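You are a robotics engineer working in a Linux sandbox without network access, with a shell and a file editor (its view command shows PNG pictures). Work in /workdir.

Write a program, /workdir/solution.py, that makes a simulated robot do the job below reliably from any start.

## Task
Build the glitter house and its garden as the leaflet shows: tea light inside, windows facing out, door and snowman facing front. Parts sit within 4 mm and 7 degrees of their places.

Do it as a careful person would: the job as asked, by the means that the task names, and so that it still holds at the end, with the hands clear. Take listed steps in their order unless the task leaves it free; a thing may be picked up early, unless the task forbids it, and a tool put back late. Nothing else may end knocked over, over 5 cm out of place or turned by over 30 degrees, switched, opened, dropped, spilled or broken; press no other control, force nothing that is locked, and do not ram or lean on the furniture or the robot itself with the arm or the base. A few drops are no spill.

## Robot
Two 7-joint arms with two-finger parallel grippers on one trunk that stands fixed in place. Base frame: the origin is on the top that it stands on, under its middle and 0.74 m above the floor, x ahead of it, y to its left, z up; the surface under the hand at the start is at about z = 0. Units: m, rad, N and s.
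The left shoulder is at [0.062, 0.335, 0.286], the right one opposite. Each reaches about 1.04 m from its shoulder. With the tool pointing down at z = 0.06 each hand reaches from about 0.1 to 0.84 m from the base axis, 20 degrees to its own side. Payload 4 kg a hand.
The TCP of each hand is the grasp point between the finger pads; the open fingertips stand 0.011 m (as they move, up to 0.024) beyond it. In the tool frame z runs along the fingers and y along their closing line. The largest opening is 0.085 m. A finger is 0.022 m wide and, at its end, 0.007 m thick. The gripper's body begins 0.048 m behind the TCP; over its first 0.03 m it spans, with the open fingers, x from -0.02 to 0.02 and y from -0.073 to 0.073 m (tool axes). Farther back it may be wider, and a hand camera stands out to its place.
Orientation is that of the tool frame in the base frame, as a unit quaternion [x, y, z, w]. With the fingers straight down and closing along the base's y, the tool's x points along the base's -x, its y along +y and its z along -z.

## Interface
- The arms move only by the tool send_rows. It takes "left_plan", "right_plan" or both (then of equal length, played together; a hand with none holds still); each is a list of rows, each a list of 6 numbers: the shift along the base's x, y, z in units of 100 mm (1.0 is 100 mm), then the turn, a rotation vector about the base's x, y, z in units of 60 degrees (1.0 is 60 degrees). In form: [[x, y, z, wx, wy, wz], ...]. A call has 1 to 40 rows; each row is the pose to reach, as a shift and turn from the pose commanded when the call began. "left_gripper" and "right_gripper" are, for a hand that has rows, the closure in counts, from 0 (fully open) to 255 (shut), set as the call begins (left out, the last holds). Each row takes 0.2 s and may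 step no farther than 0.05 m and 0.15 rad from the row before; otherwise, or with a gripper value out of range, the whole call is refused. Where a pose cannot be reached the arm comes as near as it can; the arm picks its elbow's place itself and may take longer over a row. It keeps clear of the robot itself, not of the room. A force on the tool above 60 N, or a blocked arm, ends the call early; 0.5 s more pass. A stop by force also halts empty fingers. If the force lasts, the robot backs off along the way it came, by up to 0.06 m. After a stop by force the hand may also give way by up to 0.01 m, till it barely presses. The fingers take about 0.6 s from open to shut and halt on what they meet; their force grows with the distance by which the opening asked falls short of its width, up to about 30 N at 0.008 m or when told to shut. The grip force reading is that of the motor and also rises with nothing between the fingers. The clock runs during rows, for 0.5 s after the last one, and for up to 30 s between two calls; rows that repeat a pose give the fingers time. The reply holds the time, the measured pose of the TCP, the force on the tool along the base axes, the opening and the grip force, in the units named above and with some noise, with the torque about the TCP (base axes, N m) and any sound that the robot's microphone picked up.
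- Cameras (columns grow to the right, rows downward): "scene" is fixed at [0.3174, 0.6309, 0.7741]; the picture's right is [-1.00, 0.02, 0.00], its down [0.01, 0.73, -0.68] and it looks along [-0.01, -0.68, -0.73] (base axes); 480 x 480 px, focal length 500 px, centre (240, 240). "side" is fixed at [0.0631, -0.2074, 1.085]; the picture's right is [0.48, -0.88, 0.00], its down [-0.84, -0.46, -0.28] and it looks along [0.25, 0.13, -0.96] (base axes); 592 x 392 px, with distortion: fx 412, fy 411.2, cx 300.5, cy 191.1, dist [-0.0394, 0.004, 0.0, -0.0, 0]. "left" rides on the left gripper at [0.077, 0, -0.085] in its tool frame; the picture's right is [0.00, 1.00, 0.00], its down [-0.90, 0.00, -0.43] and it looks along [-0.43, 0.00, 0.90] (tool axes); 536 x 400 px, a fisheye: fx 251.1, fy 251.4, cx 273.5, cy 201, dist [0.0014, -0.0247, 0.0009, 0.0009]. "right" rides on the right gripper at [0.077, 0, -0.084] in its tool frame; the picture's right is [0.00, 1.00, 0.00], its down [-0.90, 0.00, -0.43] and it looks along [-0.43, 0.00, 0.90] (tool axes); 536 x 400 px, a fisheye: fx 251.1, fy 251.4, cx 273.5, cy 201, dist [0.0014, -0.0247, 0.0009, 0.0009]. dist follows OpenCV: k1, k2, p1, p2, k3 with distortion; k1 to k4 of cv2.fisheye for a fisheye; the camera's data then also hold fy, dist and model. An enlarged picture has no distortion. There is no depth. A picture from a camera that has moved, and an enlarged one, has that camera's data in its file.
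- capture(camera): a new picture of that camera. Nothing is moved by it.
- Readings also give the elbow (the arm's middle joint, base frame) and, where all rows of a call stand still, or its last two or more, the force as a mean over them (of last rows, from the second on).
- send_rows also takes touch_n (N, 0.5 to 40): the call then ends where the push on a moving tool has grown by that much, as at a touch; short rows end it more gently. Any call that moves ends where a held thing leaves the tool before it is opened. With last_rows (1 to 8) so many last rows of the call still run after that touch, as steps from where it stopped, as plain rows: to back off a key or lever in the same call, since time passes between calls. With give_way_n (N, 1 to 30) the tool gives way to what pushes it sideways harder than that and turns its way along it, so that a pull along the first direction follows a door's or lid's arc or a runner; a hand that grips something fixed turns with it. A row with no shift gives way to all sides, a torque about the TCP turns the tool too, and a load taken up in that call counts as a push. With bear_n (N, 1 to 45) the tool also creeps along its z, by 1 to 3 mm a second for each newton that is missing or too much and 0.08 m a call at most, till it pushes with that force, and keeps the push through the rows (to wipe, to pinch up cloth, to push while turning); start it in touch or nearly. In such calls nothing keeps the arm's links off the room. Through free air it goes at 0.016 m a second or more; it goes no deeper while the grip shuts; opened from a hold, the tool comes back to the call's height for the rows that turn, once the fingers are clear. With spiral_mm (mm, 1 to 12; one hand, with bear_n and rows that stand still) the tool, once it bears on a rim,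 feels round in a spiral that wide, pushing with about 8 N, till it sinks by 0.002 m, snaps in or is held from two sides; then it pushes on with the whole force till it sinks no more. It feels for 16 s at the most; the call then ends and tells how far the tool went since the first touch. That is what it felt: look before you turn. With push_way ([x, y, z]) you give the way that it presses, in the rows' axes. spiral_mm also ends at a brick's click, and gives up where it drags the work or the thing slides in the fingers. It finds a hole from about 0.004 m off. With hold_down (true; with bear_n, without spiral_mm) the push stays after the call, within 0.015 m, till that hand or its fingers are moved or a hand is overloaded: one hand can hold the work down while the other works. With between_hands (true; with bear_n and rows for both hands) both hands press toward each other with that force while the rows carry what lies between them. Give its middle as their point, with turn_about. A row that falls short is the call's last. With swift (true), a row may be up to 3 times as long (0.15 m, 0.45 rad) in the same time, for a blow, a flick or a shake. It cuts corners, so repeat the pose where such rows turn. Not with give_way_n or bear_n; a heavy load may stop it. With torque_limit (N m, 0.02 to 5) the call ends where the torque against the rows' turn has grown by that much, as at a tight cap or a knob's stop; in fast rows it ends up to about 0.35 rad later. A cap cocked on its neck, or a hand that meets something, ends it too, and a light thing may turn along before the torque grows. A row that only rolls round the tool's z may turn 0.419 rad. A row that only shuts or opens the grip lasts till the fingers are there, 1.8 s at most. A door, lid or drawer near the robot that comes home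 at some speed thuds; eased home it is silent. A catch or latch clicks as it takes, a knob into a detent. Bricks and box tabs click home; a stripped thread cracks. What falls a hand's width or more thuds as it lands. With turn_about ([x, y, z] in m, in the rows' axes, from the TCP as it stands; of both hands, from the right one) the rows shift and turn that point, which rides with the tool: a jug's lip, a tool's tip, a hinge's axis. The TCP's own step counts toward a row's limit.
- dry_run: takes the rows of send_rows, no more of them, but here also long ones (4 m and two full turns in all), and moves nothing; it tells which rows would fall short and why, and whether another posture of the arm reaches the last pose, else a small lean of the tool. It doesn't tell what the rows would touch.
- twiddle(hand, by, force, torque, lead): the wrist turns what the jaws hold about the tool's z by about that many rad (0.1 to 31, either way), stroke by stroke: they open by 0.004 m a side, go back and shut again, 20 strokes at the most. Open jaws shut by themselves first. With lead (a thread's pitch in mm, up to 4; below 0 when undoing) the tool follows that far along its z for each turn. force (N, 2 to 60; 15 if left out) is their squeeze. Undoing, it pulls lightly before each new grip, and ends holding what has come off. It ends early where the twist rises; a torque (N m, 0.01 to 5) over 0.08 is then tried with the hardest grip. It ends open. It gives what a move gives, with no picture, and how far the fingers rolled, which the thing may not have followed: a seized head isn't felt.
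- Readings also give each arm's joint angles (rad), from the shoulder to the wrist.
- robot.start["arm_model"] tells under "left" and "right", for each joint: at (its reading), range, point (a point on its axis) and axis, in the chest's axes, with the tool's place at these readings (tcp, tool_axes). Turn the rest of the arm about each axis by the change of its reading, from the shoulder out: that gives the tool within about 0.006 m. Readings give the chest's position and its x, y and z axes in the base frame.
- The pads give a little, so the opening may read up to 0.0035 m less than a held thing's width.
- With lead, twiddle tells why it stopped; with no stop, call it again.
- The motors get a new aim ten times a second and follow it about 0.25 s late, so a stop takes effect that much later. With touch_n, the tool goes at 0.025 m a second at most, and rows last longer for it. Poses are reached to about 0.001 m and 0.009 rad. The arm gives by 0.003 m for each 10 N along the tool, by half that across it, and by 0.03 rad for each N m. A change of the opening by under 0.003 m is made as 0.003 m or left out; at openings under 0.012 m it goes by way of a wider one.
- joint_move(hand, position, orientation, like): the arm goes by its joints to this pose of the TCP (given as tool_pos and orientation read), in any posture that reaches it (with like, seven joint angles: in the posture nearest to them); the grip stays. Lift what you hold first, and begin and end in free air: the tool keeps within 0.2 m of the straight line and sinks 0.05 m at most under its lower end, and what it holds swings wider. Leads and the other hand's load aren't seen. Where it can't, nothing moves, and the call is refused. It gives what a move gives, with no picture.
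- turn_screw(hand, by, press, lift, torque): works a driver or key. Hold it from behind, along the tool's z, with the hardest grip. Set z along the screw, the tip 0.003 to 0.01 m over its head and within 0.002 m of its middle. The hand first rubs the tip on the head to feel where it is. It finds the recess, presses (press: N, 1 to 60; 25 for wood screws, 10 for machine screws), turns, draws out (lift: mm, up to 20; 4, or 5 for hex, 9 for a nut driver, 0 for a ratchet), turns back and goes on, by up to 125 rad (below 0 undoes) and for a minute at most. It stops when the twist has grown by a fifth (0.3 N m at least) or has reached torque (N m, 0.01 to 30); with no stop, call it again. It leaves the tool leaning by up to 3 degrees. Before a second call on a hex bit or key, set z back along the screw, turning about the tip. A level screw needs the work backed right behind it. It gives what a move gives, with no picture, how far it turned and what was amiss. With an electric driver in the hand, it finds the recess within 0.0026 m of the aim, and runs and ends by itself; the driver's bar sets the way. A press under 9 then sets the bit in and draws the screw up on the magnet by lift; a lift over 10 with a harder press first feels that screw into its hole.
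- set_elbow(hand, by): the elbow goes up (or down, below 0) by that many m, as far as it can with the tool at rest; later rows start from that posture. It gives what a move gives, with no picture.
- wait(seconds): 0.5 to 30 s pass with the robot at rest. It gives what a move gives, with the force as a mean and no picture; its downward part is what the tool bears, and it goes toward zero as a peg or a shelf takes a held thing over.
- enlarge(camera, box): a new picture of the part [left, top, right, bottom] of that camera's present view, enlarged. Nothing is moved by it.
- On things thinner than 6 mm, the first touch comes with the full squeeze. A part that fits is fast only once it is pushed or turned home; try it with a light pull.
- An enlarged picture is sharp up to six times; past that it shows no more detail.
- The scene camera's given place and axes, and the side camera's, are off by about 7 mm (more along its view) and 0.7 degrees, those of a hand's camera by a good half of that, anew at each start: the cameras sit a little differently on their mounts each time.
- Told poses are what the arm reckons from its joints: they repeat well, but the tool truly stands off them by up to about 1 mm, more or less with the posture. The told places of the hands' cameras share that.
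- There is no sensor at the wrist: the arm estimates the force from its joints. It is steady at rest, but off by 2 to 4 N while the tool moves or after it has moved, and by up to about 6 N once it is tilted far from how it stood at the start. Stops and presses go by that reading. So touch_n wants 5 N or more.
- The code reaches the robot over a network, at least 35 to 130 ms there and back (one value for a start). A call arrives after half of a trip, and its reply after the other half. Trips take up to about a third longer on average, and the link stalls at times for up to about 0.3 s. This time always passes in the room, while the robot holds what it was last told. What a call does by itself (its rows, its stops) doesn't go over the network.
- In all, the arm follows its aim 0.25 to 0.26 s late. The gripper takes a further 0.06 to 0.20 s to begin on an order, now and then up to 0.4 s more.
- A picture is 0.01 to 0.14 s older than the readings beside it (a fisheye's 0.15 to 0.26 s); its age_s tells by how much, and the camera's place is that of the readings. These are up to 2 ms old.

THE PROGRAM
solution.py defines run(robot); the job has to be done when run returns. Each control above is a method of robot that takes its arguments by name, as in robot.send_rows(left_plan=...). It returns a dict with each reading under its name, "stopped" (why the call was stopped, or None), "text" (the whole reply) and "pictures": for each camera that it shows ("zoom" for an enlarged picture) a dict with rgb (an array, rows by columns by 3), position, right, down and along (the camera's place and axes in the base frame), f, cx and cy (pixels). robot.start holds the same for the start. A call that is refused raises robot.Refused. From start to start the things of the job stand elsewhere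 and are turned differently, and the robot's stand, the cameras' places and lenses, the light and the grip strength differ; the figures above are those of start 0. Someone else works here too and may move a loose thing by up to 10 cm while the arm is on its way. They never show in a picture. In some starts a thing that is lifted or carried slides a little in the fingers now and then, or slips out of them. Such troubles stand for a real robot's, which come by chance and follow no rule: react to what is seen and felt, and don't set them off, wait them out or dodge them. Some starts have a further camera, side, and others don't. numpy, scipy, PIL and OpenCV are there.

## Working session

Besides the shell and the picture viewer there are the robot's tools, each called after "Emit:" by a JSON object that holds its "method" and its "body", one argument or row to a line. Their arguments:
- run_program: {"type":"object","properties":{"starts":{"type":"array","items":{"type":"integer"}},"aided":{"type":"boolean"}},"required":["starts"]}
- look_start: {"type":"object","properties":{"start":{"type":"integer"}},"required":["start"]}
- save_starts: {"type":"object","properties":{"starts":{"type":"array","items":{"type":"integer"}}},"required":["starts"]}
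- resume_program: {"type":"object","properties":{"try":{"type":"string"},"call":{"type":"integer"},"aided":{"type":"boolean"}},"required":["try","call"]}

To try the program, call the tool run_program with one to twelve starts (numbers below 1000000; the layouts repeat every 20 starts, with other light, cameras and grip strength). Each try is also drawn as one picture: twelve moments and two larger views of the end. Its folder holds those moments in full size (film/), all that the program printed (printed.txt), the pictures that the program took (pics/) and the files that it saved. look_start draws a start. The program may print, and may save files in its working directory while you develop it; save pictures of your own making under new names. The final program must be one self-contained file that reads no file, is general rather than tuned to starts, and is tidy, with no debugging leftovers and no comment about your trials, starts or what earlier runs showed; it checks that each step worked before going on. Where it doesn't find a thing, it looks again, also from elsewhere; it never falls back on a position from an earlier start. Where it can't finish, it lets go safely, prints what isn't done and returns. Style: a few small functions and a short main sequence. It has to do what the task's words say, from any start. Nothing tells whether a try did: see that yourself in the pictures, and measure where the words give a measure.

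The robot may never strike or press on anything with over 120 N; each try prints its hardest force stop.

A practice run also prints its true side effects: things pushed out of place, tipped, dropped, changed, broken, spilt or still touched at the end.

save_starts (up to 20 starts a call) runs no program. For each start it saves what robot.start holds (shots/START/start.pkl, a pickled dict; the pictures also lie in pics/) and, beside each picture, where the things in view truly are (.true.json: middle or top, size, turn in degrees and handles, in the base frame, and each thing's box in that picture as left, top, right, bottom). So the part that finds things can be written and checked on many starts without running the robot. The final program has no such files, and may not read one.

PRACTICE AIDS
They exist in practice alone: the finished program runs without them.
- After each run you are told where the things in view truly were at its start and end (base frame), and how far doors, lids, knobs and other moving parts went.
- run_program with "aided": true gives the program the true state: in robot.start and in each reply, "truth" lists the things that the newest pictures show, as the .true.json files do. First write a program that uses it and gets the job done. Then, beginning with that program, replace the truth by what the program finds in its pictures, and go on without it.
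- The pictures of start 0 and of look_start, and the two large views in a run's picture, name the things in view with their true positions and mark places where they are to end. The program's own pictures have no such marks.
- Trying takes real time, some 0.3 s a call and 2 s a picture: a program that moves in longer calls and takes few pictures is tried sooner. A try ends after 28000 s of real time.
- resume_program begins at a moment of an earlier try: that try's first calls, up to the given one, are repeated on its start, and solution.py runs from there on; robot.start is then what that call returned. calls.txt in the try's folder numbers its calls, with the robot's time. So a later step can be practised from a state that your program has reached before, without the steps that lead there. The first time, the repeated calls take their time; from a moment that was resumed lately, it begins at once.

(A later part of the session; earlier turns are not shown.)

```bash
cd /workdir; wc -l src/*.py; cat src/c_vision.py
```

```text
  236 src/a_geometry.py
  240 src/b_models.py
  439 src/c_vision.py
  174 src/d_robot.py
   74 src/e_routes.py
  230 src/f_finding.py
  128 src/g_planning.py
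  215 src/h_building.py
 1736 total

# ---------------------------------------------------------------- seeing

# For each colour: log(R/G) and log(B/G) under white light, their spreads, and the range of its brightness against the base's.
COLOURS = np.float32([
    (0.04, -0.05, 0.09, 0.12, 0.36, 9),     # white
    (0.09, -0.10, 0.14, 0.14, 0.30, 9),     # cream
    (0.22, -0.19, 0.21, 0.11, 0.20, 9),     # beige
    (1.10, -0.08, 0.47, 0.22, 0.05, 9),     # red
    (0.58, -0.25, 0.19, 0.18, 0.05, 0.6),   # brick
    (-0.27, -0.58, 0.36, 0.25, 0.03, 9),    # green
    (-0.42, -0.18, 0.32, 0.16, 0.03, 9),    # teal
    (0.05, -0.04, 0.14, 0.17, 0.01, 0.42),  # black
    (0.27, -0.70, 0.16, 0.25, 0.30, 9),     # amber
    (0.67, -0.77, 0.17, 0.38, 0.03, 9),     # orange
    (0.39, -0.55, 0.17, 0.17, 0.05, 0.42),  # brown
    (0.24, -0.36, 0.12, 0.16, 0.15, 9),     # wood
    (0.34, -0.40, 0.12, 0.17, 0.05, 9),     # rack
    (0.01, 0.00, 0.12, 0.13, 0.01, 0.60),   # slot
    (0.07, -0.06, 0.16, 0.20, 0.01, 9),     # robot
    (0.19, -0.30, 0.10, 0.15, 0.05, 9),     # unknown, mostly the table
])
NEAR, FAR = (5, 3, 2, 1.5, 1, 0.8), (15, 10, 6, 3, 1.5, 1, 0.8)  # how far edges are looked for, round by round
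SKEW = 25.0  # how far the boards, the leaflet and the tray may be turned from facing the robot


def likeness(rgb, colour):
    """How well white-balanced pixels fit a colour, from 0 to 1."""
    u, v, u_spread, v_spread, darkest, brightest = np.moveaxis(COLOURS[colour], -1, 0)
    r, g, b = np.moveaxis(np.log(rgb + 0.03), -1, 0)
    light = np.log(rgb @ np.float32([1, 1, 1]) / 3 + 1e-3)
    beyond = np.maximum(0, np.maximum(np.log(darkest) - light, light - np.log(brightest)))
    return np.exp(-0.5 * (((r - g - u) / u_spread) ** 2 + ((b - g - v) / v_spread) ** 2) ** 2 - 0.5 * (beyond / 0.15) ** 2)


class View:
    """An enlarged picture, the pose of its camera (T), which rides on a hand (local), and the robot's parts that may show in it."""

    def __init__(self, picture, arm, robot_parts=()):
        self.told, self.mount = arm.T, inv(arm.T) @ camera_pose(picture)
        self.local, self.arm, self.robot_parts = arm.T @ arm.correction, arm, list(robot_parts)
        self.raw, self.f, self.centre = picture["rgb"], picture["f"], np.array([picture["cx"], picture["cy"]])
        self.size = np.array(self.raw.shape[1::-1])

    T = property(lambda self: self.local @ self.mount)

    def rgb(self, blur):
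        return cv2.GaussianBlur(self.raw.astype(np.float32), (0, 0), blur) / np.float32(self.arm.white)

    def project(self, points):
        local = moved(inv(self.T), points)
        return local[..., :2] / np.maximum(local[..., 2:], 1e-3) * self.f + self.centre

    def rays(self, pixels):
        return unit(np.column_stack([(pixels - self.centre) / self.f, np.ones(len(pixels))]) @ self.T[:3, :3].T)

    def shows(self, pixels, border=0):
        return ((pixels >= border) & (pixels <= self.size - 1 - border)).all(-1)

    def scale(self, point):
        """Pixels to a mm at a point."""
        return self.f / norm(point - self.T[:3, 3])


def camera_pose(picture):
    axes = Rotation.from_matrix(np.column_stack([picture[k] for k in ("right", "down", "along")]))
    return frame(np.array(picture["position"]) * 1000, axes.as_matrix())


def visible_edges(view, thing, scene, most):
    """Rows of the thing's edges that should show in the view, their pixels and normals there, and the colours on both sides."""
    eye, rows = view.T[:3, 3], thing.shape.edges
    to_eye = moved(inv(thing.T), eye) - rows[:, :3]
    first, second = (np.sum(rows[:, k:k + 3] * to_eye, axis=1) > 0 for k in (6, 9))
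    rows = rows[(first != second) | (first & (np.sum(rows[:, 6:9] * rows[:, 9:], axis=1) < 0.7))]
    rows = rows[view.shows(view.project(moved(thing.T, rows[:, :3])), 6)]
    rows = rows[np.random.default_rng(0).permutation(len(rows))[:most]]
    points = moved(thing.T, rows[:, :3])
    pixels = view.project(points)
    normals = unit(view.project(moved(thing.T, rows[:, :3] + 0.1 * rows[:, 3:6])) - pixels)[:, ::-1] * (1, -1)
    rays = view.rays(np.vstack([pixels, pixels - 1.5 * normals, pixels + 1.5 * normals]))
    reach, colour, facing = (np.split(a, 3) for a in cast(eye, rays, [*scene, *view.robot_parts]))
    distance = norm(points - eye, axis=1)
    apart = np.abs(np.minimum(reach[1], 1e4) - np.minimum(reach[2], 1e4)) > 8
    keep = (reach[0] > distance - 0.8) & ((colour[1] != colour[2]) | (np.sum(facing[1] * facing[2], axis=1) < 0.7) | apart)
    for side in (1, 2):
        keep &= (colour[side] != ROBOT) | (reach[side] > distance + 5)
    return rows[keep], pixels[keep], normals[keep], colour[1][keep], colour[2][keep]


def match_edges(view, thing, scene, window, most=800):
    """Looks up to window mm across each visible edge for the step in the picture that fits its colours."""
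    rows, pixels, normals, before, after = visible_edges(view, thing, scene, most)
    points = rows[:, :3]
    if not len(points):
        return points, pixels, normals, np.zeros(0)
    span = max(2.0, window * view.scale(thing.middle()))
    step = max(0.5, span / 24)
    side = int(np.ceil(max(2.5, 2 * step) / step))
    offsets = np.arange(-np.ceil(span / step) - side, np.ceil(span / step) + side + 1) * step
    grid = (pixels[:, None] + normals[:, None] * offsets[:, None]).astype(np.float32)
    profile = cv2.remap(view.rgb(max(0.9, step)), grid[..., 0], grid[..., 1], cv2.INTER_CUBIC, borderMode=cv2.BORDER_REPLICATE)
    profile = np.maximum(profile, 0)
    slope = norm(np.gradient(profile, axis=1), axis=2)
    a, b = profile[:, :-2 * side], profile[:, 2 * side:]
    contrast = norm(a - b, axis=2) / (norm(a + b, axis=2) / 2 + 0.1)
    fits = np.ones_like(contrast)
    for here, own, other in ((a, before, after), (b, after, before)):
        fits *= np.where((own >= ROBOT)[:, None], 1 - 0.6 * likeness(here, other[:, None]), 0.25 + 0.75 * likeness(here, own[:, None]))
    left, mid, right = slope[:, side - 1:-side - 1], slope[:, side:-side], slope[:, side + 1:1 - side]
    quality = contrast / (contrast + 0.12) * fits * ((mid >= left) & (mid > right))
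    best = (quality * np.exp(-0.5 * (offsets[side:-side] / span) ** 2)).argmax(1)
    k = np.arange(len(points)), best
    fine = (right[k] - left[k]) / np.maximum(2 * (2 * mid[k] - left[k] - right[k]), 1e-9)
    found = offsets[side + best] + np.clip(fine, -0.5, 0.5) * step
    return points, pixels + normals * found[:, None], normals, quality[k]


def refine(views, free, scene, windows=(5, 2.5, 1.2, 0.6), loose=()):
    """Moves things, and loose cameras, till the edges of the models lie on those of the pictures.

    free: pairs of a thing and how far it may be off along and about its own axes; loose: the same for groups of views.
    Returns for each thing the share of its edges that were found where the model has them.
    """
    groups = [([thing], spread) for thing, spread in free] + list(loose)
    starts = [[member.local for member in members] for members, _ in groups]
    spread = np.concatenate([s for _, s in groups]).astype(float)
    active, x = np.flatnonzero(spread), np.zeros(len(spread))
    scene = list(scene) + [thing for thing, _ in free if thing not in scene]

    def misfit(x):
        for k, (members, _) in enumerate(groups):
            change = nudge(x[6 * k:6 * k + 6])
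            for member, start in zip(members, starts[k]):
                member.local = start @ change
        return np.concatenate([np.sum((v.project(moved(t.T, p)) - m) * n, axis=1) for v, t, (p, m, n, _) in matches])

    for window in (*windows, windows[-1]):
        matches = [(v, t, match_edges(v, t, scene, window)) for v in views for t, _ in free]
        quality = np.concatenate([m[3] for _, _, m in matches])
        scale = np.concatenate([np.full(len(m[3]), v.scale(t.middle())) for v, t, m in matches])
        error = misfit(x)
        jacobian = np.column_stack([(misfit(x + 1e-3 * np.eye(len(x))[k]) - error) / 1e-3 for k in active])
        step = np.zeros(len(active))
        for share in (1, 0.5, 0.35, 0.25, 0.25):
            tolerance = np.maximum(0.5, share * window * scale)
            weight = quality / (1 + ((error + jacobian @ step) / tolerance) ** 2) ** 2 / (tolerance + 1.5) ** 2
            step = -np.linalg.solve(jacobian.T * weight @ jacobian + np.diag(spread[active] ** -2),
                                    jacobian.T @ (weight * error) + x[active] / spread[active] ** 2)
        x[active] += step
        error = misfit(x)
    found = (np.abs(error) < np.maximum(1.0, 0.45 * scale)) & (quality > 0.1)
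    owner = np.concatenate([np.full(len(m[3]), [t for t, _ in free].index(t)) for _, t, m in matches])
    return [found[owner == k].sum() / (np.sum(owner == k) + 8) for k in range(len(free))]


def in_sight(thing, eye, scene, most=400):
    """Points on the thing's faces, their colours, and how squarely each is seen from the eye (0 if it is hidden)."""
    shape = thing.shape
    chances = 1 / np.bincount(shape.colours)[shape.colours]
    chosen = np.random.default_rng(0).choice(len(chances), most, p=chances / chances.sum())
    points, normals = moved(thing.T, shape.faces[chosen, :3]), shape.faces[chosen, 3:] @ thing.T[:3, :3].T
    rays = unit(points - eye)
    free = cast(eye, rays, scene)[0] > norm(points - eye, axis=1) - 0.01
    return points, shape.colours[chosen], free * np.maximum(0, -np.sum(normals * rays, axis=1))


def colour_at(view, points, colours, within=0.0):
    """How well the picture shows these colours at these points, or within some mm of them."""
    pixels = view.project(points)
    around = pixels + np.array([(0, 0), (1, 0), (0, 1), (-1, 0), (0, -1)])[:, None] * within * view.scale(points[0])
    u, v = np.moveaxis(np.round(np.clip(around, 0, view.size - 1)).astype(int), -1, 0)
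    return likeness(view.rgb(0.7)[v, u], colours).max(0) * view.shows(pixels)


def colour_fit(thing, views, scene):
    """How well the worst of the thing's colours shows where it should."""
    found, seen = np.zeros((2, len(COLOURS)))
    for view in views:
        points, colours, weights = in_sight(thing, view.T[:3, 3], scene + view.robot_parts)
        np.add.at(found, colours, weights * colour_at(view, points, colours, 1.0))
        np.add.at(seen, colours, weights)
    return min(found[seen > 12] / seen[seen > 12], default=0)


def turn_to_nose(head, views, scene):
    """Turns the head about its axis to where its nose shows, or else is hidden. Tells whether that was a large turn."""
    turns = np.arange(-180, 180)
    points = moved(head.T @ pose(yaw=90), lathe([(r, NOSE_HEIGHT) for r in (11.5, 13, 14.5)], len(turns)))
    votes = np.zeros(len(points))
    for view in views:
        eye = view.T[:3, 3]
        reach, colour, _ = cast(eye, unit(points - eye), scene + view.robot_parts)
        votes += ((reach > norm(points - eye, axis=1)) | (colour == ORANGE)) * (colour_at(view, points, ORANGE) - 0.2)
    best = turns[np.argmax(gaussian_filter1d(votes.reshape(3, -1).sum(0), 6, mode="wrap") - np.abs(turns) / 1000)]
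    head.T = head.T @ pose(yaw=best)
    return abs(best) > 5


def fit(views, free, scene, *options):
    """As refine, but it also finds the nose if the last of the things has one."""
    shares, thing = refine(views, free, scene, *options), free[-1][0]
    if ORANGE in thing.shape.colours and turn_to_nose(thing, views, scene):
        shares = refine(views, free, scene, *options)
    return shares


def has_slid(part, freedom, start, share, views, scene):
    """Whether a held part fits far better after a slide or a swing between the pads; if so, it is moved there."""
    pads, fits = part.carrier.T @ pose(z=fingertip(part.carrier.width) - 11), [(max(0.6, share + 0.12), part.T, False)]
    for drop, swing in ((7, 0), (14, 0), (21, 0), (28, 0), (3, -9), (3, 9), (3, -18), (3, 18)):
        part.T = shifted(pads @ pose(pitch=swing) @ inv(pads) @ start, -drop * UP)
        fits.append((refine(views, [(part, freedom)], scene, (6, 4, 2, 1, 0.8))[0], part.T, True))
    _, part.T, slid = max(fits, key=lambda found: found[0])
    return slid


def track(views, free, scene, loose=()):
    """Follows things over a short way, or else a longer one. Returns one that does not show there, if there is one.

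    A thing needs to show less if what it sits in is well seen.
    """
    members, (last, freedom) = [thing for thing, _ in free] + views, free[-1]
    before, start, held = [member.local for member in members], last.T, isinstance(last.carrier, Arm)
    for windows in (NEAR, FAR):
        shares = fit(views, free, scene, windows, loose)
        if held and windows is NEAR and shares[-1] < 0.85 and has_slid(last, freedom, start, shares[-1], views, scene):
            shares = fit(views, free, scene, windows, loose)
        seen = {thing: share for (thing, _), share in zip(free, shares)}
        missed = next((t for t in seen if seen[t] < (0.2 if seen.get(t.carrier, 0) > 0.5 else 0.42) and not t.faint), None)
        if not missed:
            break
        for member, local in zip(members, before):
            member.local = local
    return missed


class Evidence:
    """Tells how much better a thing at some pose would explain the colours in the views than the rest of the scene does."""

    def __init__(self, thing, views, scene, ruled_out=()):
        self.middle, self.ruled_out = thing.shape.middle, ruled_out
        self.blocks = [t for t in scene + trunk() if t is not thing and t.name in ("leaflet", "tray", "trunk")]
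        members = [thing] + [t for t in scene if t.rides_on(thing)]
        self.others = [t for t in scene if t not in members]
        places = [np.eye(4) if t is thing else t.pose_on(thing) for t in members]
        rows = np.vstack([np.column_stack([moved(T, t.shape.faces[:, :3]), t.shape.faces[:, 3:] @ T[:3, :3].T, t.shape.colours,
                                           np.full(len(t.shape.faces), t.shape.spacing ** 2)]) for t, T in zip(members, places)])
        often = np.sqrt(np.bincount(rows[:, 6].astype(int), rows[:, 7]))[rows[:, 6].astype(int)] / rows[:, 7]
        often[rows[:, 6] == RACK] *= 3
        rows = rows[np.random.default_rng(0).choice(len(rows), 1000, p=1 / often / np.sum(1 / often))]
        self.points, self.normals = rows[:, :3].astype(np.float32), rows[:, 3:6].astype(np.float32)
        self.size = norm(self.points, axis=1).max()
        self.palette, self.colours = np.unique(rows[:, 6].astype(int), return_inverse=True)
        self.maps = [(view, *self.study(view)) for view in views]

    def study(self, view):
        width, height = view.size // 4
        pixels = np.mgrid[:height, :width][::-1].reshape(2, -1).T * 4 + 1.5
        reach, colour, _ = cast(view.T[:3, 3], view.rays(pixels), self.others + view.robot_parts)
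        colour = cv2.resize(colour.reshape(height, width).astype(np.uint8), view.size.tolist(), interpolation=cv2.INTER_NEAREST)
        rgb = view.rgb(0.7)
        table = rgb[(colour == UNKNOWN) & (likeness(rgb, UNKNOWN) > 0.02)][::10] + 0.03
        if len(table) > 3000:
            rgb *= np.exp([COLOURS[UNKNOWN, 0], 0, COLOURS[UNKNOWN, 1]]) / np.median(table / table[:, 1:2], axis=0)
        known = np.maximum(*(likeness(rgb, spread(colour, np.ones((5, 5)))) for spread in (cv2.erode, cv2.dilate)))
        own = np.array([likeness(rgb, c) for c in self.palette])
        return reach.reshape(height, width), own - np.maximum(known, 0.5 * (1 - own))

    def hints(self, rng):
        """Places about where the views show the thing's colours, and the rest of the scene does not account for them."""
        places = [np.zeros((0, 2))]
        for view, reach, gain in self.maps:
            for colour in gain:
                v, u = rng.permutation(np.argwhere(colour > 0.5))[:300].T
                rays, eye = view.rays(np.column_stack([u, v])), view.T[:3, 3]
                distance = np.minimum(reach[v // 4, u // 4], eye[2] / np.maximum(-rays[:, 2], 0.01)) - rng.uniform(0, self.size, len(u))
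                places.append(eye[:2] + rays[:, :2] * distance[:, None] + rng.normal(size=(len(u), 2)) * self.size / 5)
        return np.vstack(places)

    def weigh(self, poses, count=1000):
        """For each pose: the evidence summed over the views, and the most that it could be."""
        R, origin = poses[:, :3, :3].astype(np.float32), poses[:, None, :3, 3].astype(np.float32)
        points, normals = self.points[:count] @ R.transpose(0, 2, 1) + origin, self.normals[:count] @ R.transpose(0, 2, 1)
        total, most = np.zeros((2, len(poses)))
        for view, reach, gain in self.maps:
            near = np.flatnonzero(view.shows(view.project(poses[:, :3, 3]), -self.size * view.scale(poses[:, :3, 3].mean(0)) - 40))
            pixels = view.project(points[near])
            n, m = np.nonzero(view.shows(pixels, 1))
            (u, v), n = (pixels[n, m].T + 0.5).astype(int), near[n]
            to_eye = view.T[:3, 3] - points[n, m]
            distance = norm(to_eye, axis=1)
            area = np.maximum(0, np.sum(normals[n, m] * to_eye, axis=1) / distance) * (distance < reach[v // 4, u // 4] + 2) / count
            total += np.bincount(n, area * gain[self.colours[m], v, u], len(poses))
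            most += np.bincount(n, area, len(poses))
        return total, most + 0.03

    def score(self, poses, count=1000):
        total, most = self.weigh(poses, count)
        middles = poses[:, :3, :3] @ self.middle + poses[:, :3, 3]
        barred = [*(norm(middles - place, axis=1) < 25 for place in self.ruled_out),
                  *(t.shape.solids[0].distance(moved(inv(t.T), middles)) < 8 for t in self.blocks)]
        return total / np.sqrt(most + 0.3) - np.any(barred, axis=0)

    def agreement(self, T):
        return np.divide(*self.weigh(T[None]))[0]


class EdgeEvidence(Evidence):
    """Also weighs the thing's edges against those in the views that the rest of the scene does not account for."""

    def __init__(self, thing, views, scene, ruled_out=()):
        super().__init__(thing, views, scene, ruled_out)
        turns, blank = Rotation.random(150, random_state=0).as_matrix(), copy.copy(views[0])
        blank.robot_parts = []
        copies = [Thing("", thing.shape, blank.T @ frame(350 * UP, R) @ frame(-self.middle)) for R in turns]
        rows = [visible_edges(blank, one, [one], 600)[0] for one in copies]
        self.sides, self.rows = -turns[:, 2], np.float32([np.resize(seen, (100, 12))[:, :6] for seen in rows])
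        self.edge_maps = [self.study_edges(view) for view in views]

    def study_edges(self, view):
        """For three tolerances and eight directions: how much nearer than by chance each second pixel is to an edge."""
        rgb = np.log(view.rgb(1.2)[::2, ::2] + 0.05)
        reach, colour, normal = cast(view.T[:3, 3], view.rays(np.argwhere(rgb[..., 0] < np.inf)[:, ::-1] * 2), self.others + view.robot_parts)
        model = np.column_stack([colour, normal, np.minimum(reach, 2000) / 20]).reshape(*rgb.shape[:2], -1)
        known = (cv2.morphologyEx(model, cv2.MORPH_GRADIENT, np.ones((3, 3))).max(2) > 0.6) | (model[..., 0] == ROBOT)
        du, dv = cv2.Sobel(rgb, -1, 1, 0), cv2.Sobel(rgb, -1, 0, 1)
        edges = (cv2.Canny(np.int16(500 * du), np.int16(500 * dv), 60, 110, L2gradient=True) > 0) & ~known
        across = np.angle(np.sum((du + 1j * dv) ** 2, axis=2))
        gaps = [cv2.distanceTransform(np.uint8(~edges | (np.cos(across - k * np.pi / 4) < 0.7)), cv2.DIST_L2, 3) for k in range(8)]
        nears = [(np.exp(-(gap / tolerance) ** 2), tolerance) for tolerance in (6, 3, 1.5) for gap in gaps]
        gains = np.float16([near - cv2.GaussianBlur(near, (0, 0), 2.5 * tolerance) - 0.15 for near, tolerance in nears])
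        return np.where(known, np.maximum(gains, 0), gains).reshape(3, 8, *known.shape)

    def score(self, poses, count=1000):
        R, origin = poses[:, :3, :3].transpose(0, 2, 1), poses[:, None, :3, 3]
        total, most = np.zeros((2, len(poses)))
        for (view, reach, _), gains in zip(self.maps, self.edge_maps):
            side = np.argmax((np.sum(R * (view.T[:3, 3] - origin), axis=2) - self.middle) @ self.sides.T, axis=1)
            rows = self.rows[side, :count // 3 + 10]
            points = rows[..., :3] @ R + origin
            pixels = view.project(points)
            n, m = np.nonzero(view.shows(pixels, 2))
            along = view.project(points + rows[..., 3:] @ R)[n, m] - pixels[n, m]
            way = np.round(np.arctan2(along[:, 0], -along[:, 1]) * 8 / np.pi).astype(int) % 8
            u, v = (pixels[n, m].T + 1).astype(int)
            free = (norm(points[n, m] - view.T[:3, 3], axis=1) < reach[v // 4 - (v // 4 >= len(reach)), u // 4 - (u // 4 >= reach.shape[1])] + 6) / rows.shape[1]
            total += np.bincount(n, free * gains[(count > 80) + (count > 250), way, v // 2, u // 2], len(poses))
            most += np.bincount(n, free, len(poses))
        return super().score(poses, count) + EW * total / np.sqrt(most + 0.6)


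EW = 1.5


def set_down(shape, rotations, places, scene):
    """Poses that put the shape's middle over the places, resting on the table or on a board."""
    poses = np.tile(np.eye(4), (len(places), 1, 1))
    poses[:, :3, :3], poses[:, :2, 3] = rotations, places - (rotations @ shape.middle)[:, :2]
    points = shape.outline @ rotations.transpose(0, 2, 1) + poses[:, None, :3, 3]
    floor = np.zeros(points.shape[:2])
    for board in (t for t in scene if t.name in BOARDS):
        size = board.shape.solids[0].corners.max(0)
        floor[(np.abs(moved(inv(board.T), points)[..., :2]) < size[:2] - 3).all(-1)] = size[2]
    poses[:, 2, 3] = (floor - points[..., 2]).max(1)
    return poses


def varied_best(poses, scores, shape, count):
    """Indices of the best poses, with no more than a few of them alike in place and attitude."""
    order = np.argsort(-scores)
    cells = np.round(np.column_stack([(poses[:, :2, :3] @ shape.middle + poses[:, :2, 3]) / 60, poses[:, 2, 2] * 1.4]))
    taken = Counter()
    ranks = [taken.update([cell]) or taken[cell] for cell in map(tuple, cells[order])]
    return order[np.argsort(np.array(ranks) > 3 + count / 15, kind="stable")[:count]]


def search(thing, evidence, low, high):
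    """The poses that fit the evidence best, with the thing's middle between the corners low and high."""
    rng, shape, standing = np.random.default_rng(0), thing.shape, thing.rests is None
    below, thorough = [] if standing else evidence.others, isinstance(evidence, EdgeEvidence)

    def attitudes(n):
        yaws, spins = rng.uniform(-1, 1, (2, n))
        tilts, rolls = np.zeros((2, n)) if standing else np.array(thing.rests)[rng.integers(len(thing.rests), size=n)].T
        leaning = rng.random(n) < 0.25 * (not standing)
        tilts, rolls = np.where(leaning, rng.uniform(-130, 130, n), tilts), np.where(leaning & (spins > 0), 360, rolls)
        return Rotation.from_euler("ZXZ", np.column_stack([yaws * (SKEW if standing else 180) - 90, tilts, spins * rolls]), True).as_matrix()

    def first_guesses():
        places = rng.uniform(low, high, (int(np.clip(np.prod(np.subtract(high, low)), 4000, 24000)), 2))
        if len(hints) and not standing:
            places[len(places) // 3:] = rng.choice(hints, len(places) - len(places) // 3)
        guesses = set_down(shape, attitudes(len(places)), places, below)
        return guesses, evidence.score(guesses, 30 + 30 * standing)

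    hints = evidence.hints(rng)
    hints = hints[((hints > low) & (hints < high)).all(1)]
    poses, scores = map(np.concatenate, zip(*(first_guesses() for _ in range(1 + 7 * thorough))))
    lifts = np.zeros(len(poses))  # it may rest on something else than a board, or have sunk into a slot
    for parents, children, step, count in ((300, 12, 1, 60), (100, 25, 0.7, 100), (50, 30, 0.5, 150), (24, 30, 0.35, 200),
                                           (16, 30, 0.2, 300), (12, 30, 0.12, 400), (12, 30, 0.06, 400)):
        chosen = np.repeat(varied_best(poses, scores, shape, parents * (1 + 5 * thorough)), children)
        poses, vary = poses[chosen], (np.arange(len(chosen)) % children > 0)[:, None] * step
        turns = rng.normal(size=(len(poses), 3)) * vary * ((0, 0, 9) if standing else (8, 8, 25))
        rotations = Rotation.from_rotvec(turns, degrees=True).as_matrix() @ poses[:, :3, :3]
        anew = (rng.random(len(poses)) < vary[:, 0] - 0.4) | standing & (rotations[:, 1, 0] > -np.cos(np.radians(SKEW)))
        rotations[anew] = attitudes(anew.sum())
        places = (poses[:, :2, :3] @ shape.middle + poses[:, :2, 3]) + rng.normal(size=(len(poses), 2)) * vary * (4 + shape.radius / 8)
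        poses = set_down(shape, rotations, np.clip(places, low, high), below)
        lifts = lifts[chosen] + rng.normal(size=len(poses)) * vary[:, 0] * 6 * (thorough and not standing)
        poses[:, 2, 3] += lifts
        scores = evidence.score(poses, count * (1 + standing)) - np.abs(lifts) / 300
        best = scores.reshape(-1, children).argmax(1) + np.arange(0, len(poses), children)
        poses, scores, lifts = poses[best], scores[best], lifts[best]
    poses = np.array([*poses, *(T for T in thing.slots() if np.array_equal(np.clip(T[:2, 3], low, high), T[:2, 3]))])
    return poses[np.argsort(-evidence.score(poses))]


def distinct(poses, shape):
    """The poses that differ from all before them."""
    marks = poses[:, :3, :3] @ (shape.middle + 10 * UP) + poses[:, :3, 3]
    return [T for k, T in enumerate(poses) if not k or norm(marks[:k] - marks[k], axis=1).min() > 3]


def balance_white(arm, views, base=None):
    """Takes a camera's white from the base's top or, while that is unknown, from the coolest of its bright pixels."""
    pixels, samples = np.mgrid[:530:6, :530:6].reshape(2, -1).T, []
    for view in views:
        shown = pixels
        if base:
            _, colour, normal = cast(view.T[:3, 3], view.rays(pixels), [base, *view.robot_parts])
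            shown = pixels[(colour == WHITE) & (normal[:, 2] > 0.9)]
        samples.append(view.raw[shown[:, 1], shown[:, 0]].astype(float))
    samples = np.vstack(samples)
    if not base:
        samples = samples[samples.min(1) >= np.percentile(samples.min(1), 90)]
        samples = samples[samples[:, 2] / samples[:, 0] >= np.median(samples[:, 2] / samples[:, 0])]
    arm.white = np.median(samples, axis=0)
```

```bash
cd /workdir; cat src/f_finding.py; cat dev/t_lost.py
```

```text
# ---------------------------------------------------------------- looking for things

TOUR = [(450, 400, 330, 270, 0), (330, 0, 250, 230, 0), (220, 30, 250, 140, 10), (330, 130, 250, 50, 0),
        (190, 200, 300, 35, 30), (330, 470, 300, 110, 0), (240, 330, 320, 190, 15)]
TABLE_TOP = (0, -620), (620, 620)
WOBBLE = np.array([1, 1, 1, 0.2, 0.2, 0.2])  # how far a camera may be off its told pose


class Cell:
    """The two arms, and the things that they have found."""

    def __init__(self, robot):
        self.arms = [Arm(robot, "left"), Arm(robot, "right")]
        self.table = Thing("table", Shape([(UNKNOWN, box((-50, 800), (-900, 900), (-20, 0)))]))
        self.base = Thing("base", base_shape())
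        self.racks = [Thing("wall rack", rack_shape(WALL_SLOTS)), Thing("tree rack", rack_shape(TREE_SLOTS))]
        for rack in self.racks:
            rack.faint = True
        self.parts = kit(self.base, *self.racks)
        self.scene, self.lost = [], None

    def other(self, arm):
        return self.arms[arm is self.arms[0]]

    def load(self, arm):
        return next((part for part in self.parts if part.carrier is arm), None)

    def obstacles(self, arm, *but):
        other = self.other(arm)
        return [t for t in self.scene if t.carrier is not arm and t not in but] + trunk() + other.parts() * (other not in but)

    def hand(self, arm, gap=None):
        load = self.load(arm)
        return Hand(arm, gap or arm.gap, self.obstacles(arm), load and (load.shape, load.local))

    def rise(self, arm):
        hand = self.hand(arm)
        arm.glide(next(hand.ways_out(shifted(arm.T, 5 * UP)), shifted(arm.T, UP * (CRUISE - hand.lowest(arm.T)))), 20)

    def travel(self, arm, goal, gap=None):
        """Takes a hand to a pose if there is a clear way, and tells whether there was."""
        if gap and gap > arm.gap + 5 and self.hand(arm, gap).clearance(arm.T, 10) < 10:
            self.rise(arm)
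        route = next((r for r in itertools.islice(self.hand(arm, gap).routes(arm.T, goal), 5) if arm.reaches(r)), None)
        if route:
            arm.go(route, gap)
        return bool(route)

    def park(self, *arms):
        """Takes free hands home, the higher one first."""
        def away(arm):
            return self.load(arm) is None and norm(arm.T - arm.home) > 3

        arms = sorted(filter(away, arms), key=lambda arm: -arm.T[2, 3])
        for arm in arms:
            self.travel(arm, arm.home)
        for arm in arms:
            if away(arm) and not self.travel(arm, arm.home):
                self.rise(arm)
            if away(arm) or norm(arm.elbow - arm.raised_elbow(arm.home)) > 70:
                arm.reset_posture()

    def view(self, arm, point, radius):
        return View(arm.picture(point, radius), arm, [p for a in self.arms for p in a.parts()] + trunk())

    def tour(self):
        """Wide views of the whole table."""
        views = []
        for arm in self.arms:
            self.park(self.other(arm))
            for x, y, z, yaw, pitch in TOUR * (self.load(arm) is None):
                if self.travel(arm, tool_pose(x, y * arm.sign, z, yaw * arm.sign, pitch), OPEN):
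                    views.append(self.view(arm, moved(arm.camera(), np.array([0, -100, 300])), 400))
        return views

    def face(self, thing, arms, unlike=(), hidden_by=(), axis=None, headroom=0):
        """Takes a free hand to where its camera sees most of a thing, and returns its arm.

        It looks from another side than the cameras at the poses unlike, if it can along a level axis,
        and so that its own fingers leave some headroom over the thing in view.
        """
        middle, options = thing.middle(), []
        screens = [t for t in self.scene if t.name != thing.name and t.carrier not in self.arms] + [thing, *hidden_by, *trunk()]
        for azimuth, slope, farther in itertools.product(range(0, 360, 20), (20, 38, 52, 63), (0, 100)):
            toward = pose(yaw=azimuth, pitch=slope)[:3, 2]
            eye = middle + toward * (230 + farther + thing.shape.radius)
            seen = np.mean(in_sight(thing, eye, screens, 150)[2])
            amiss = farther / 5 + sum(max(0, 75 - angle(toward, unit(T[:3, 3] - middle))) for T in unlike)
            if axis is not None:
                amiss += (min(angle(unit(toward[:2]), way * unit(axis[:2])) for way in (1, -1)) / 11) ** 2
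            for arm, aside in itertools.product([a for a in arms if self.load(a) is None], (0, -25, 25)):
                T = tool_pose(*eye, azimuth + 180 + aside, slope - 33 + headroom * slope / 500) @ frame(-arm.mount[:3, 3])
                way = norm((arm.waypoint(T)[0] - arm.waypoint(arm.T)[0]) / (50, 50, 50, 15, 15, 15))
                options.append((-40 * np.log(seen + 0.005) + amiss + way + arm.effort(T) + abs(aside) / 3 + abs(slope - 42) / 4, (arm, T)))

        def crowding(option):
            arm, T = option
            if Hand(arm, OPEN, [*self.obstacles(arm), *hidden_by]).clearance(T, 25) < 25:
                return np.inf
            links = arm.links(T, arm.raised_elbow(T))
            return 2 * (15 - min((links.distance(t.shape, t.T, 15) for t in hidden_by), default=15))

        for arm, T in itertools.islice(best_first(options, crowding), 40):
            self.park(self.other(arm))
            if self.travel(arm, T, OPEN):
                return arm
        raise Trouble(f"no place to see the {thing.name} from")

    def look_at(self, thing, margin, unlike=()):
        return self.view(self.face(thing, self.arms, [view.T for view in unlike]), thing.middle(), thing.shape.radius + margin)

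    def check(self, thing, views):
        """Fits a thing, and what it sits on, to views; it has to be about where it was thought to be."""
        carrier = [(thing.carrier, (2, 2, 0.5, 0, 0, 1))] if isinstance(thing.carrier, Thing) else []
        if track(views, carrier + [(thing, np.multiply(thing.freedom, 0.15 if carrier else 0.3))], self.scene, [([v], WOBBLE) for v in views[1:]]):
            raise Lost(thing)

    def spot(self, thing, views, region=TABLE_TOP, ruled_out=()):
        """Puts a thing where it fits the views best, and tells how well that is."""
        self.scene += [t for t in (thing, *self.parts) if (t is thing or t.rides_on(thing)) and t not in self.scene]
        evidence = Evidence(thing, views, self.scene, ruled_out)
        thing.T = search(thing, evidence, *region)[0]
        return evidence.agreement(thing.T)

    def with_riders(self, thing):
        """What to fit so that a thing moves as one with all that sits in it."""
        return [(t, np.zeros(6)) for t in self.scene if t.carrier is thing] + [(thing, thing.freedom)]

    def fit_closely(self, thing, views):
        """Fits a thing to views of it from near its present place, and tells whether its edges and colours are there."""
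        place, cameras, fits = thing.middle()[:2], [view.local for view in views], []
        for T in [thing.T, *distinct(search(thing, Evidence(thing, views, self.scene), place - 14, place + 14), thing.shape)[:3]]:
            thing.T = T
            edges = max(fit(views, self.with_riders(thing), self.scene, (5, 2.5, 1.2, 0.6), [([v], WOBBLE) for v in views]))
            fits.append((edges, colour_fit(thing, views, self.scene), thing.T))
            for view, camera in zip(views, cameras):
                view.local = camera
        edges, colours, thing.T = max(fits, key=lambda found: found[0] + found[1] / 3)
        return edges > 0.68 and colours > 0.25

    def examine(self, thing):
        """Tells whether a thing is about where it was spotted, by a close look from two sides."""
        spotted, views = thing.T, []
        for _ in range(2):
            views.append(self.look_at(thing, 22, views))
            found = self.fit_closely(thing, views)
            if not found:
                thing.T = spotted
        return found

    def find(self, thing, views, region=TABLE_TOP):
        """Looks closely at the likeliest places in the views till the thing is found."""
        ruled_out = []
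        for _ in range(3):
            if self.spot(thing, views, region, ruled_out) < 0.02 and ruled_out:
                break
            if self.examine(thing):
                thing.settle()
                return True
            ruled_out.append(thing.middle())
        return False

    def find_again(self, thing):
        """Looks for a thing in what it sat in, round its last place, and then all over the table."""
        for arm in filter(self.load, self.arms):
            self.travel(arm, arm.home)
        if isinstance(thing.carrier, Thing):
            self.find_again(thing.carrier)
            if self.examine(thing):
                return thing.settle()
        thing.put(thing.T)
        first = self.look_at(thing, 140)
        near = thing.middle()[:2] - 140, thing.middle()[:2] + 140
        if not self.find(thing, [first, self.look_at(thing, 140, [first])], near) and not self.find(thing, self.tour()):
            raise Trouble(f"the {thing.name} is nowhere to be seen")

    def calibrate(self, views):
        """Finds the base, and by it each camera's white and how it is truly turned on the hand."""
        groups = [(arm, [view for view in views if view.arm is arm]) for arm in self.arms]
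        self.spot(self.base, views)
        for windows in ((12, 8, 4, 2), (2, 1, 0.6)):
            share, = refine(views, [(self.base, (20, 20, 0, 0, 0, 5))], self.scene, windows, [(own, (0, 0, 0, 0.5, 0.5, 0.5)) for _, own in groups])
        if share < 0.5:
            return False
        for arm, own in groups:
            balance_white(arm, own, self.base)
            arm.correction = inv(own[0].told) @ own[0].local
        return True

    def mark(self, thing, views, region=TABLE_TOP):
        """Notes roughly where a thing stands that is only to be kept clear of."""
        if self.spot(thing, views, region) < 0.25:
            self.scene.remove(thing)
        else:
            refine(views, [(thing, (30, 40, 0, 0, 0, 12))], self.scene, (40, 20, 10, 5))

    def find_base(self):
        """Tours the table till the base is found, and returns the views."""
        for _ in range(2):
            views, self.scene = self.tour(), []
            for arm in self.arms:
                balance_white(arm, [view for view in views if view.arm is arm])
            leaflet, tray = Thing("leaflet", leaflet_shape()), Thing("tray", tray_shape())
            self.mark(leaflet, views)
            if self.calibrate(views):
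                self.mark(tray, views, ((0, -850), (620, 850)))
                tray.shape = Shape([(UNKNOWN, box((-141, 141), (-123, 123), (0, 70)))], 10)
                wall = pose(max(self.base.T[0, 3] + 350, leaflet.T[0, 3] + 228))
                self.scene.append(Thing("room wall", Shape([(CREAM, box((0, 50), (-900, 900), (0, 700)))]), wall))
                return views
        raise Trouble("the base is nowhere to be seen")

    def survey(self):
        for arm in self.arms:
            arm.locate_camera()
            arm.glide(shifted(arm.T, UP * (330 - arm.T[2, 3])), 46)
            arm.reset_posture()
        views = self.find_base()
        for rack in reversed(self.racks):
            if self.spot(rack, views) < 0.12:
                self.find_again(rack)
            refine(views, self.with_riders(rack), self.scene, (8, 4, 2, 1))
        loose = sorted((part for part in self.parts if part.carrier is None), key=lambda part: -part.shape.radius)
        for part in loose:
            self.spot(part, views)
        for part in loose:
            if not self.examine(part):
                self.find_again(part)
from drops import *
import time,os
from multiprocessing import Pool
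def setup(c):
    run,k,name,res=c; s=Snap(run,k); t=s.by[name]; q=true_of(s,name)
    p=next(p for p in CELL.parts if p.name==name)
    t.slots=lambda:[s.by[p.rack.name].T@x for x in p.rack_slots]+[s.by[p.support.name].T@x for x in p.seats]
    s.scene=[x for x in s.scene if S.norm(x.T[:2,3]-900)>1]
    return s,t,q
def off(t,T,q):
    mid=t.shape.middle*((0,0,1) if 'head' in t.name else 1)
    return S.norm(S.moved(T,mid)-np.array(q['centre'])*1000),abs(S.angle(T[:3,2],S.UP)-q['tilt'])
def one(c):
    s,t,q=setup(c); t0=time.time()
    if not q: return None
    near=t.middle()[:2]-140,t.middle()[:2]+140
    ev=(S.Evidence if 'OLD' in os.environ else S.EdgeEvidence)(t,s.views,s.scene)
    P=S.search(t,ev,*near); e=[off(t,T,q) for T in P]; good=[i for i,(d,a) in enumerate(e) if d<8 and a<15]
    sc=ev.score(np.array(P)); txt=''
    if good[:1]!=[0]:
        c0=np.array(q['centre'][:2])*1000; Q=S.search(t,ev,c0-4,c0+4); txt=f" | near truth {ev.score(Q[:1])[0]:.2f} col {S.Evidence.score(ev,Q[:1])[0]:.2f} off {off(t,Q[0],q)[0]:.0f}/{off(t,Q[0],q)[1]:.0f} bestcol {S.Evidence.score(ev,P[:1])[0]:.2f}"
    return (good[0] if good else -1),f"{c[0][9:]} {c[1]} {c[2]} {c[3]} t{q['tilt']} rank {good[:1]} best {sc[0]:.2f} off {e[0][0]:.0f}/{e[0][1]:.0f} good {sc[good[0]] if good else 0:.2f} t{time.time()-t0:.0f}"+txt
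if __name__=='__main__':
    with Pool(2) as P: out=[r for r in P.map(one,cases(),1) if r]
    print(len(out),'first',sum(r==0 for r,_ in out),'among',sum(r>=0 for r,_ in out))
    if 'OLD' not in os.environ: print(*[t for r,t in out if r],sep='\n')
```

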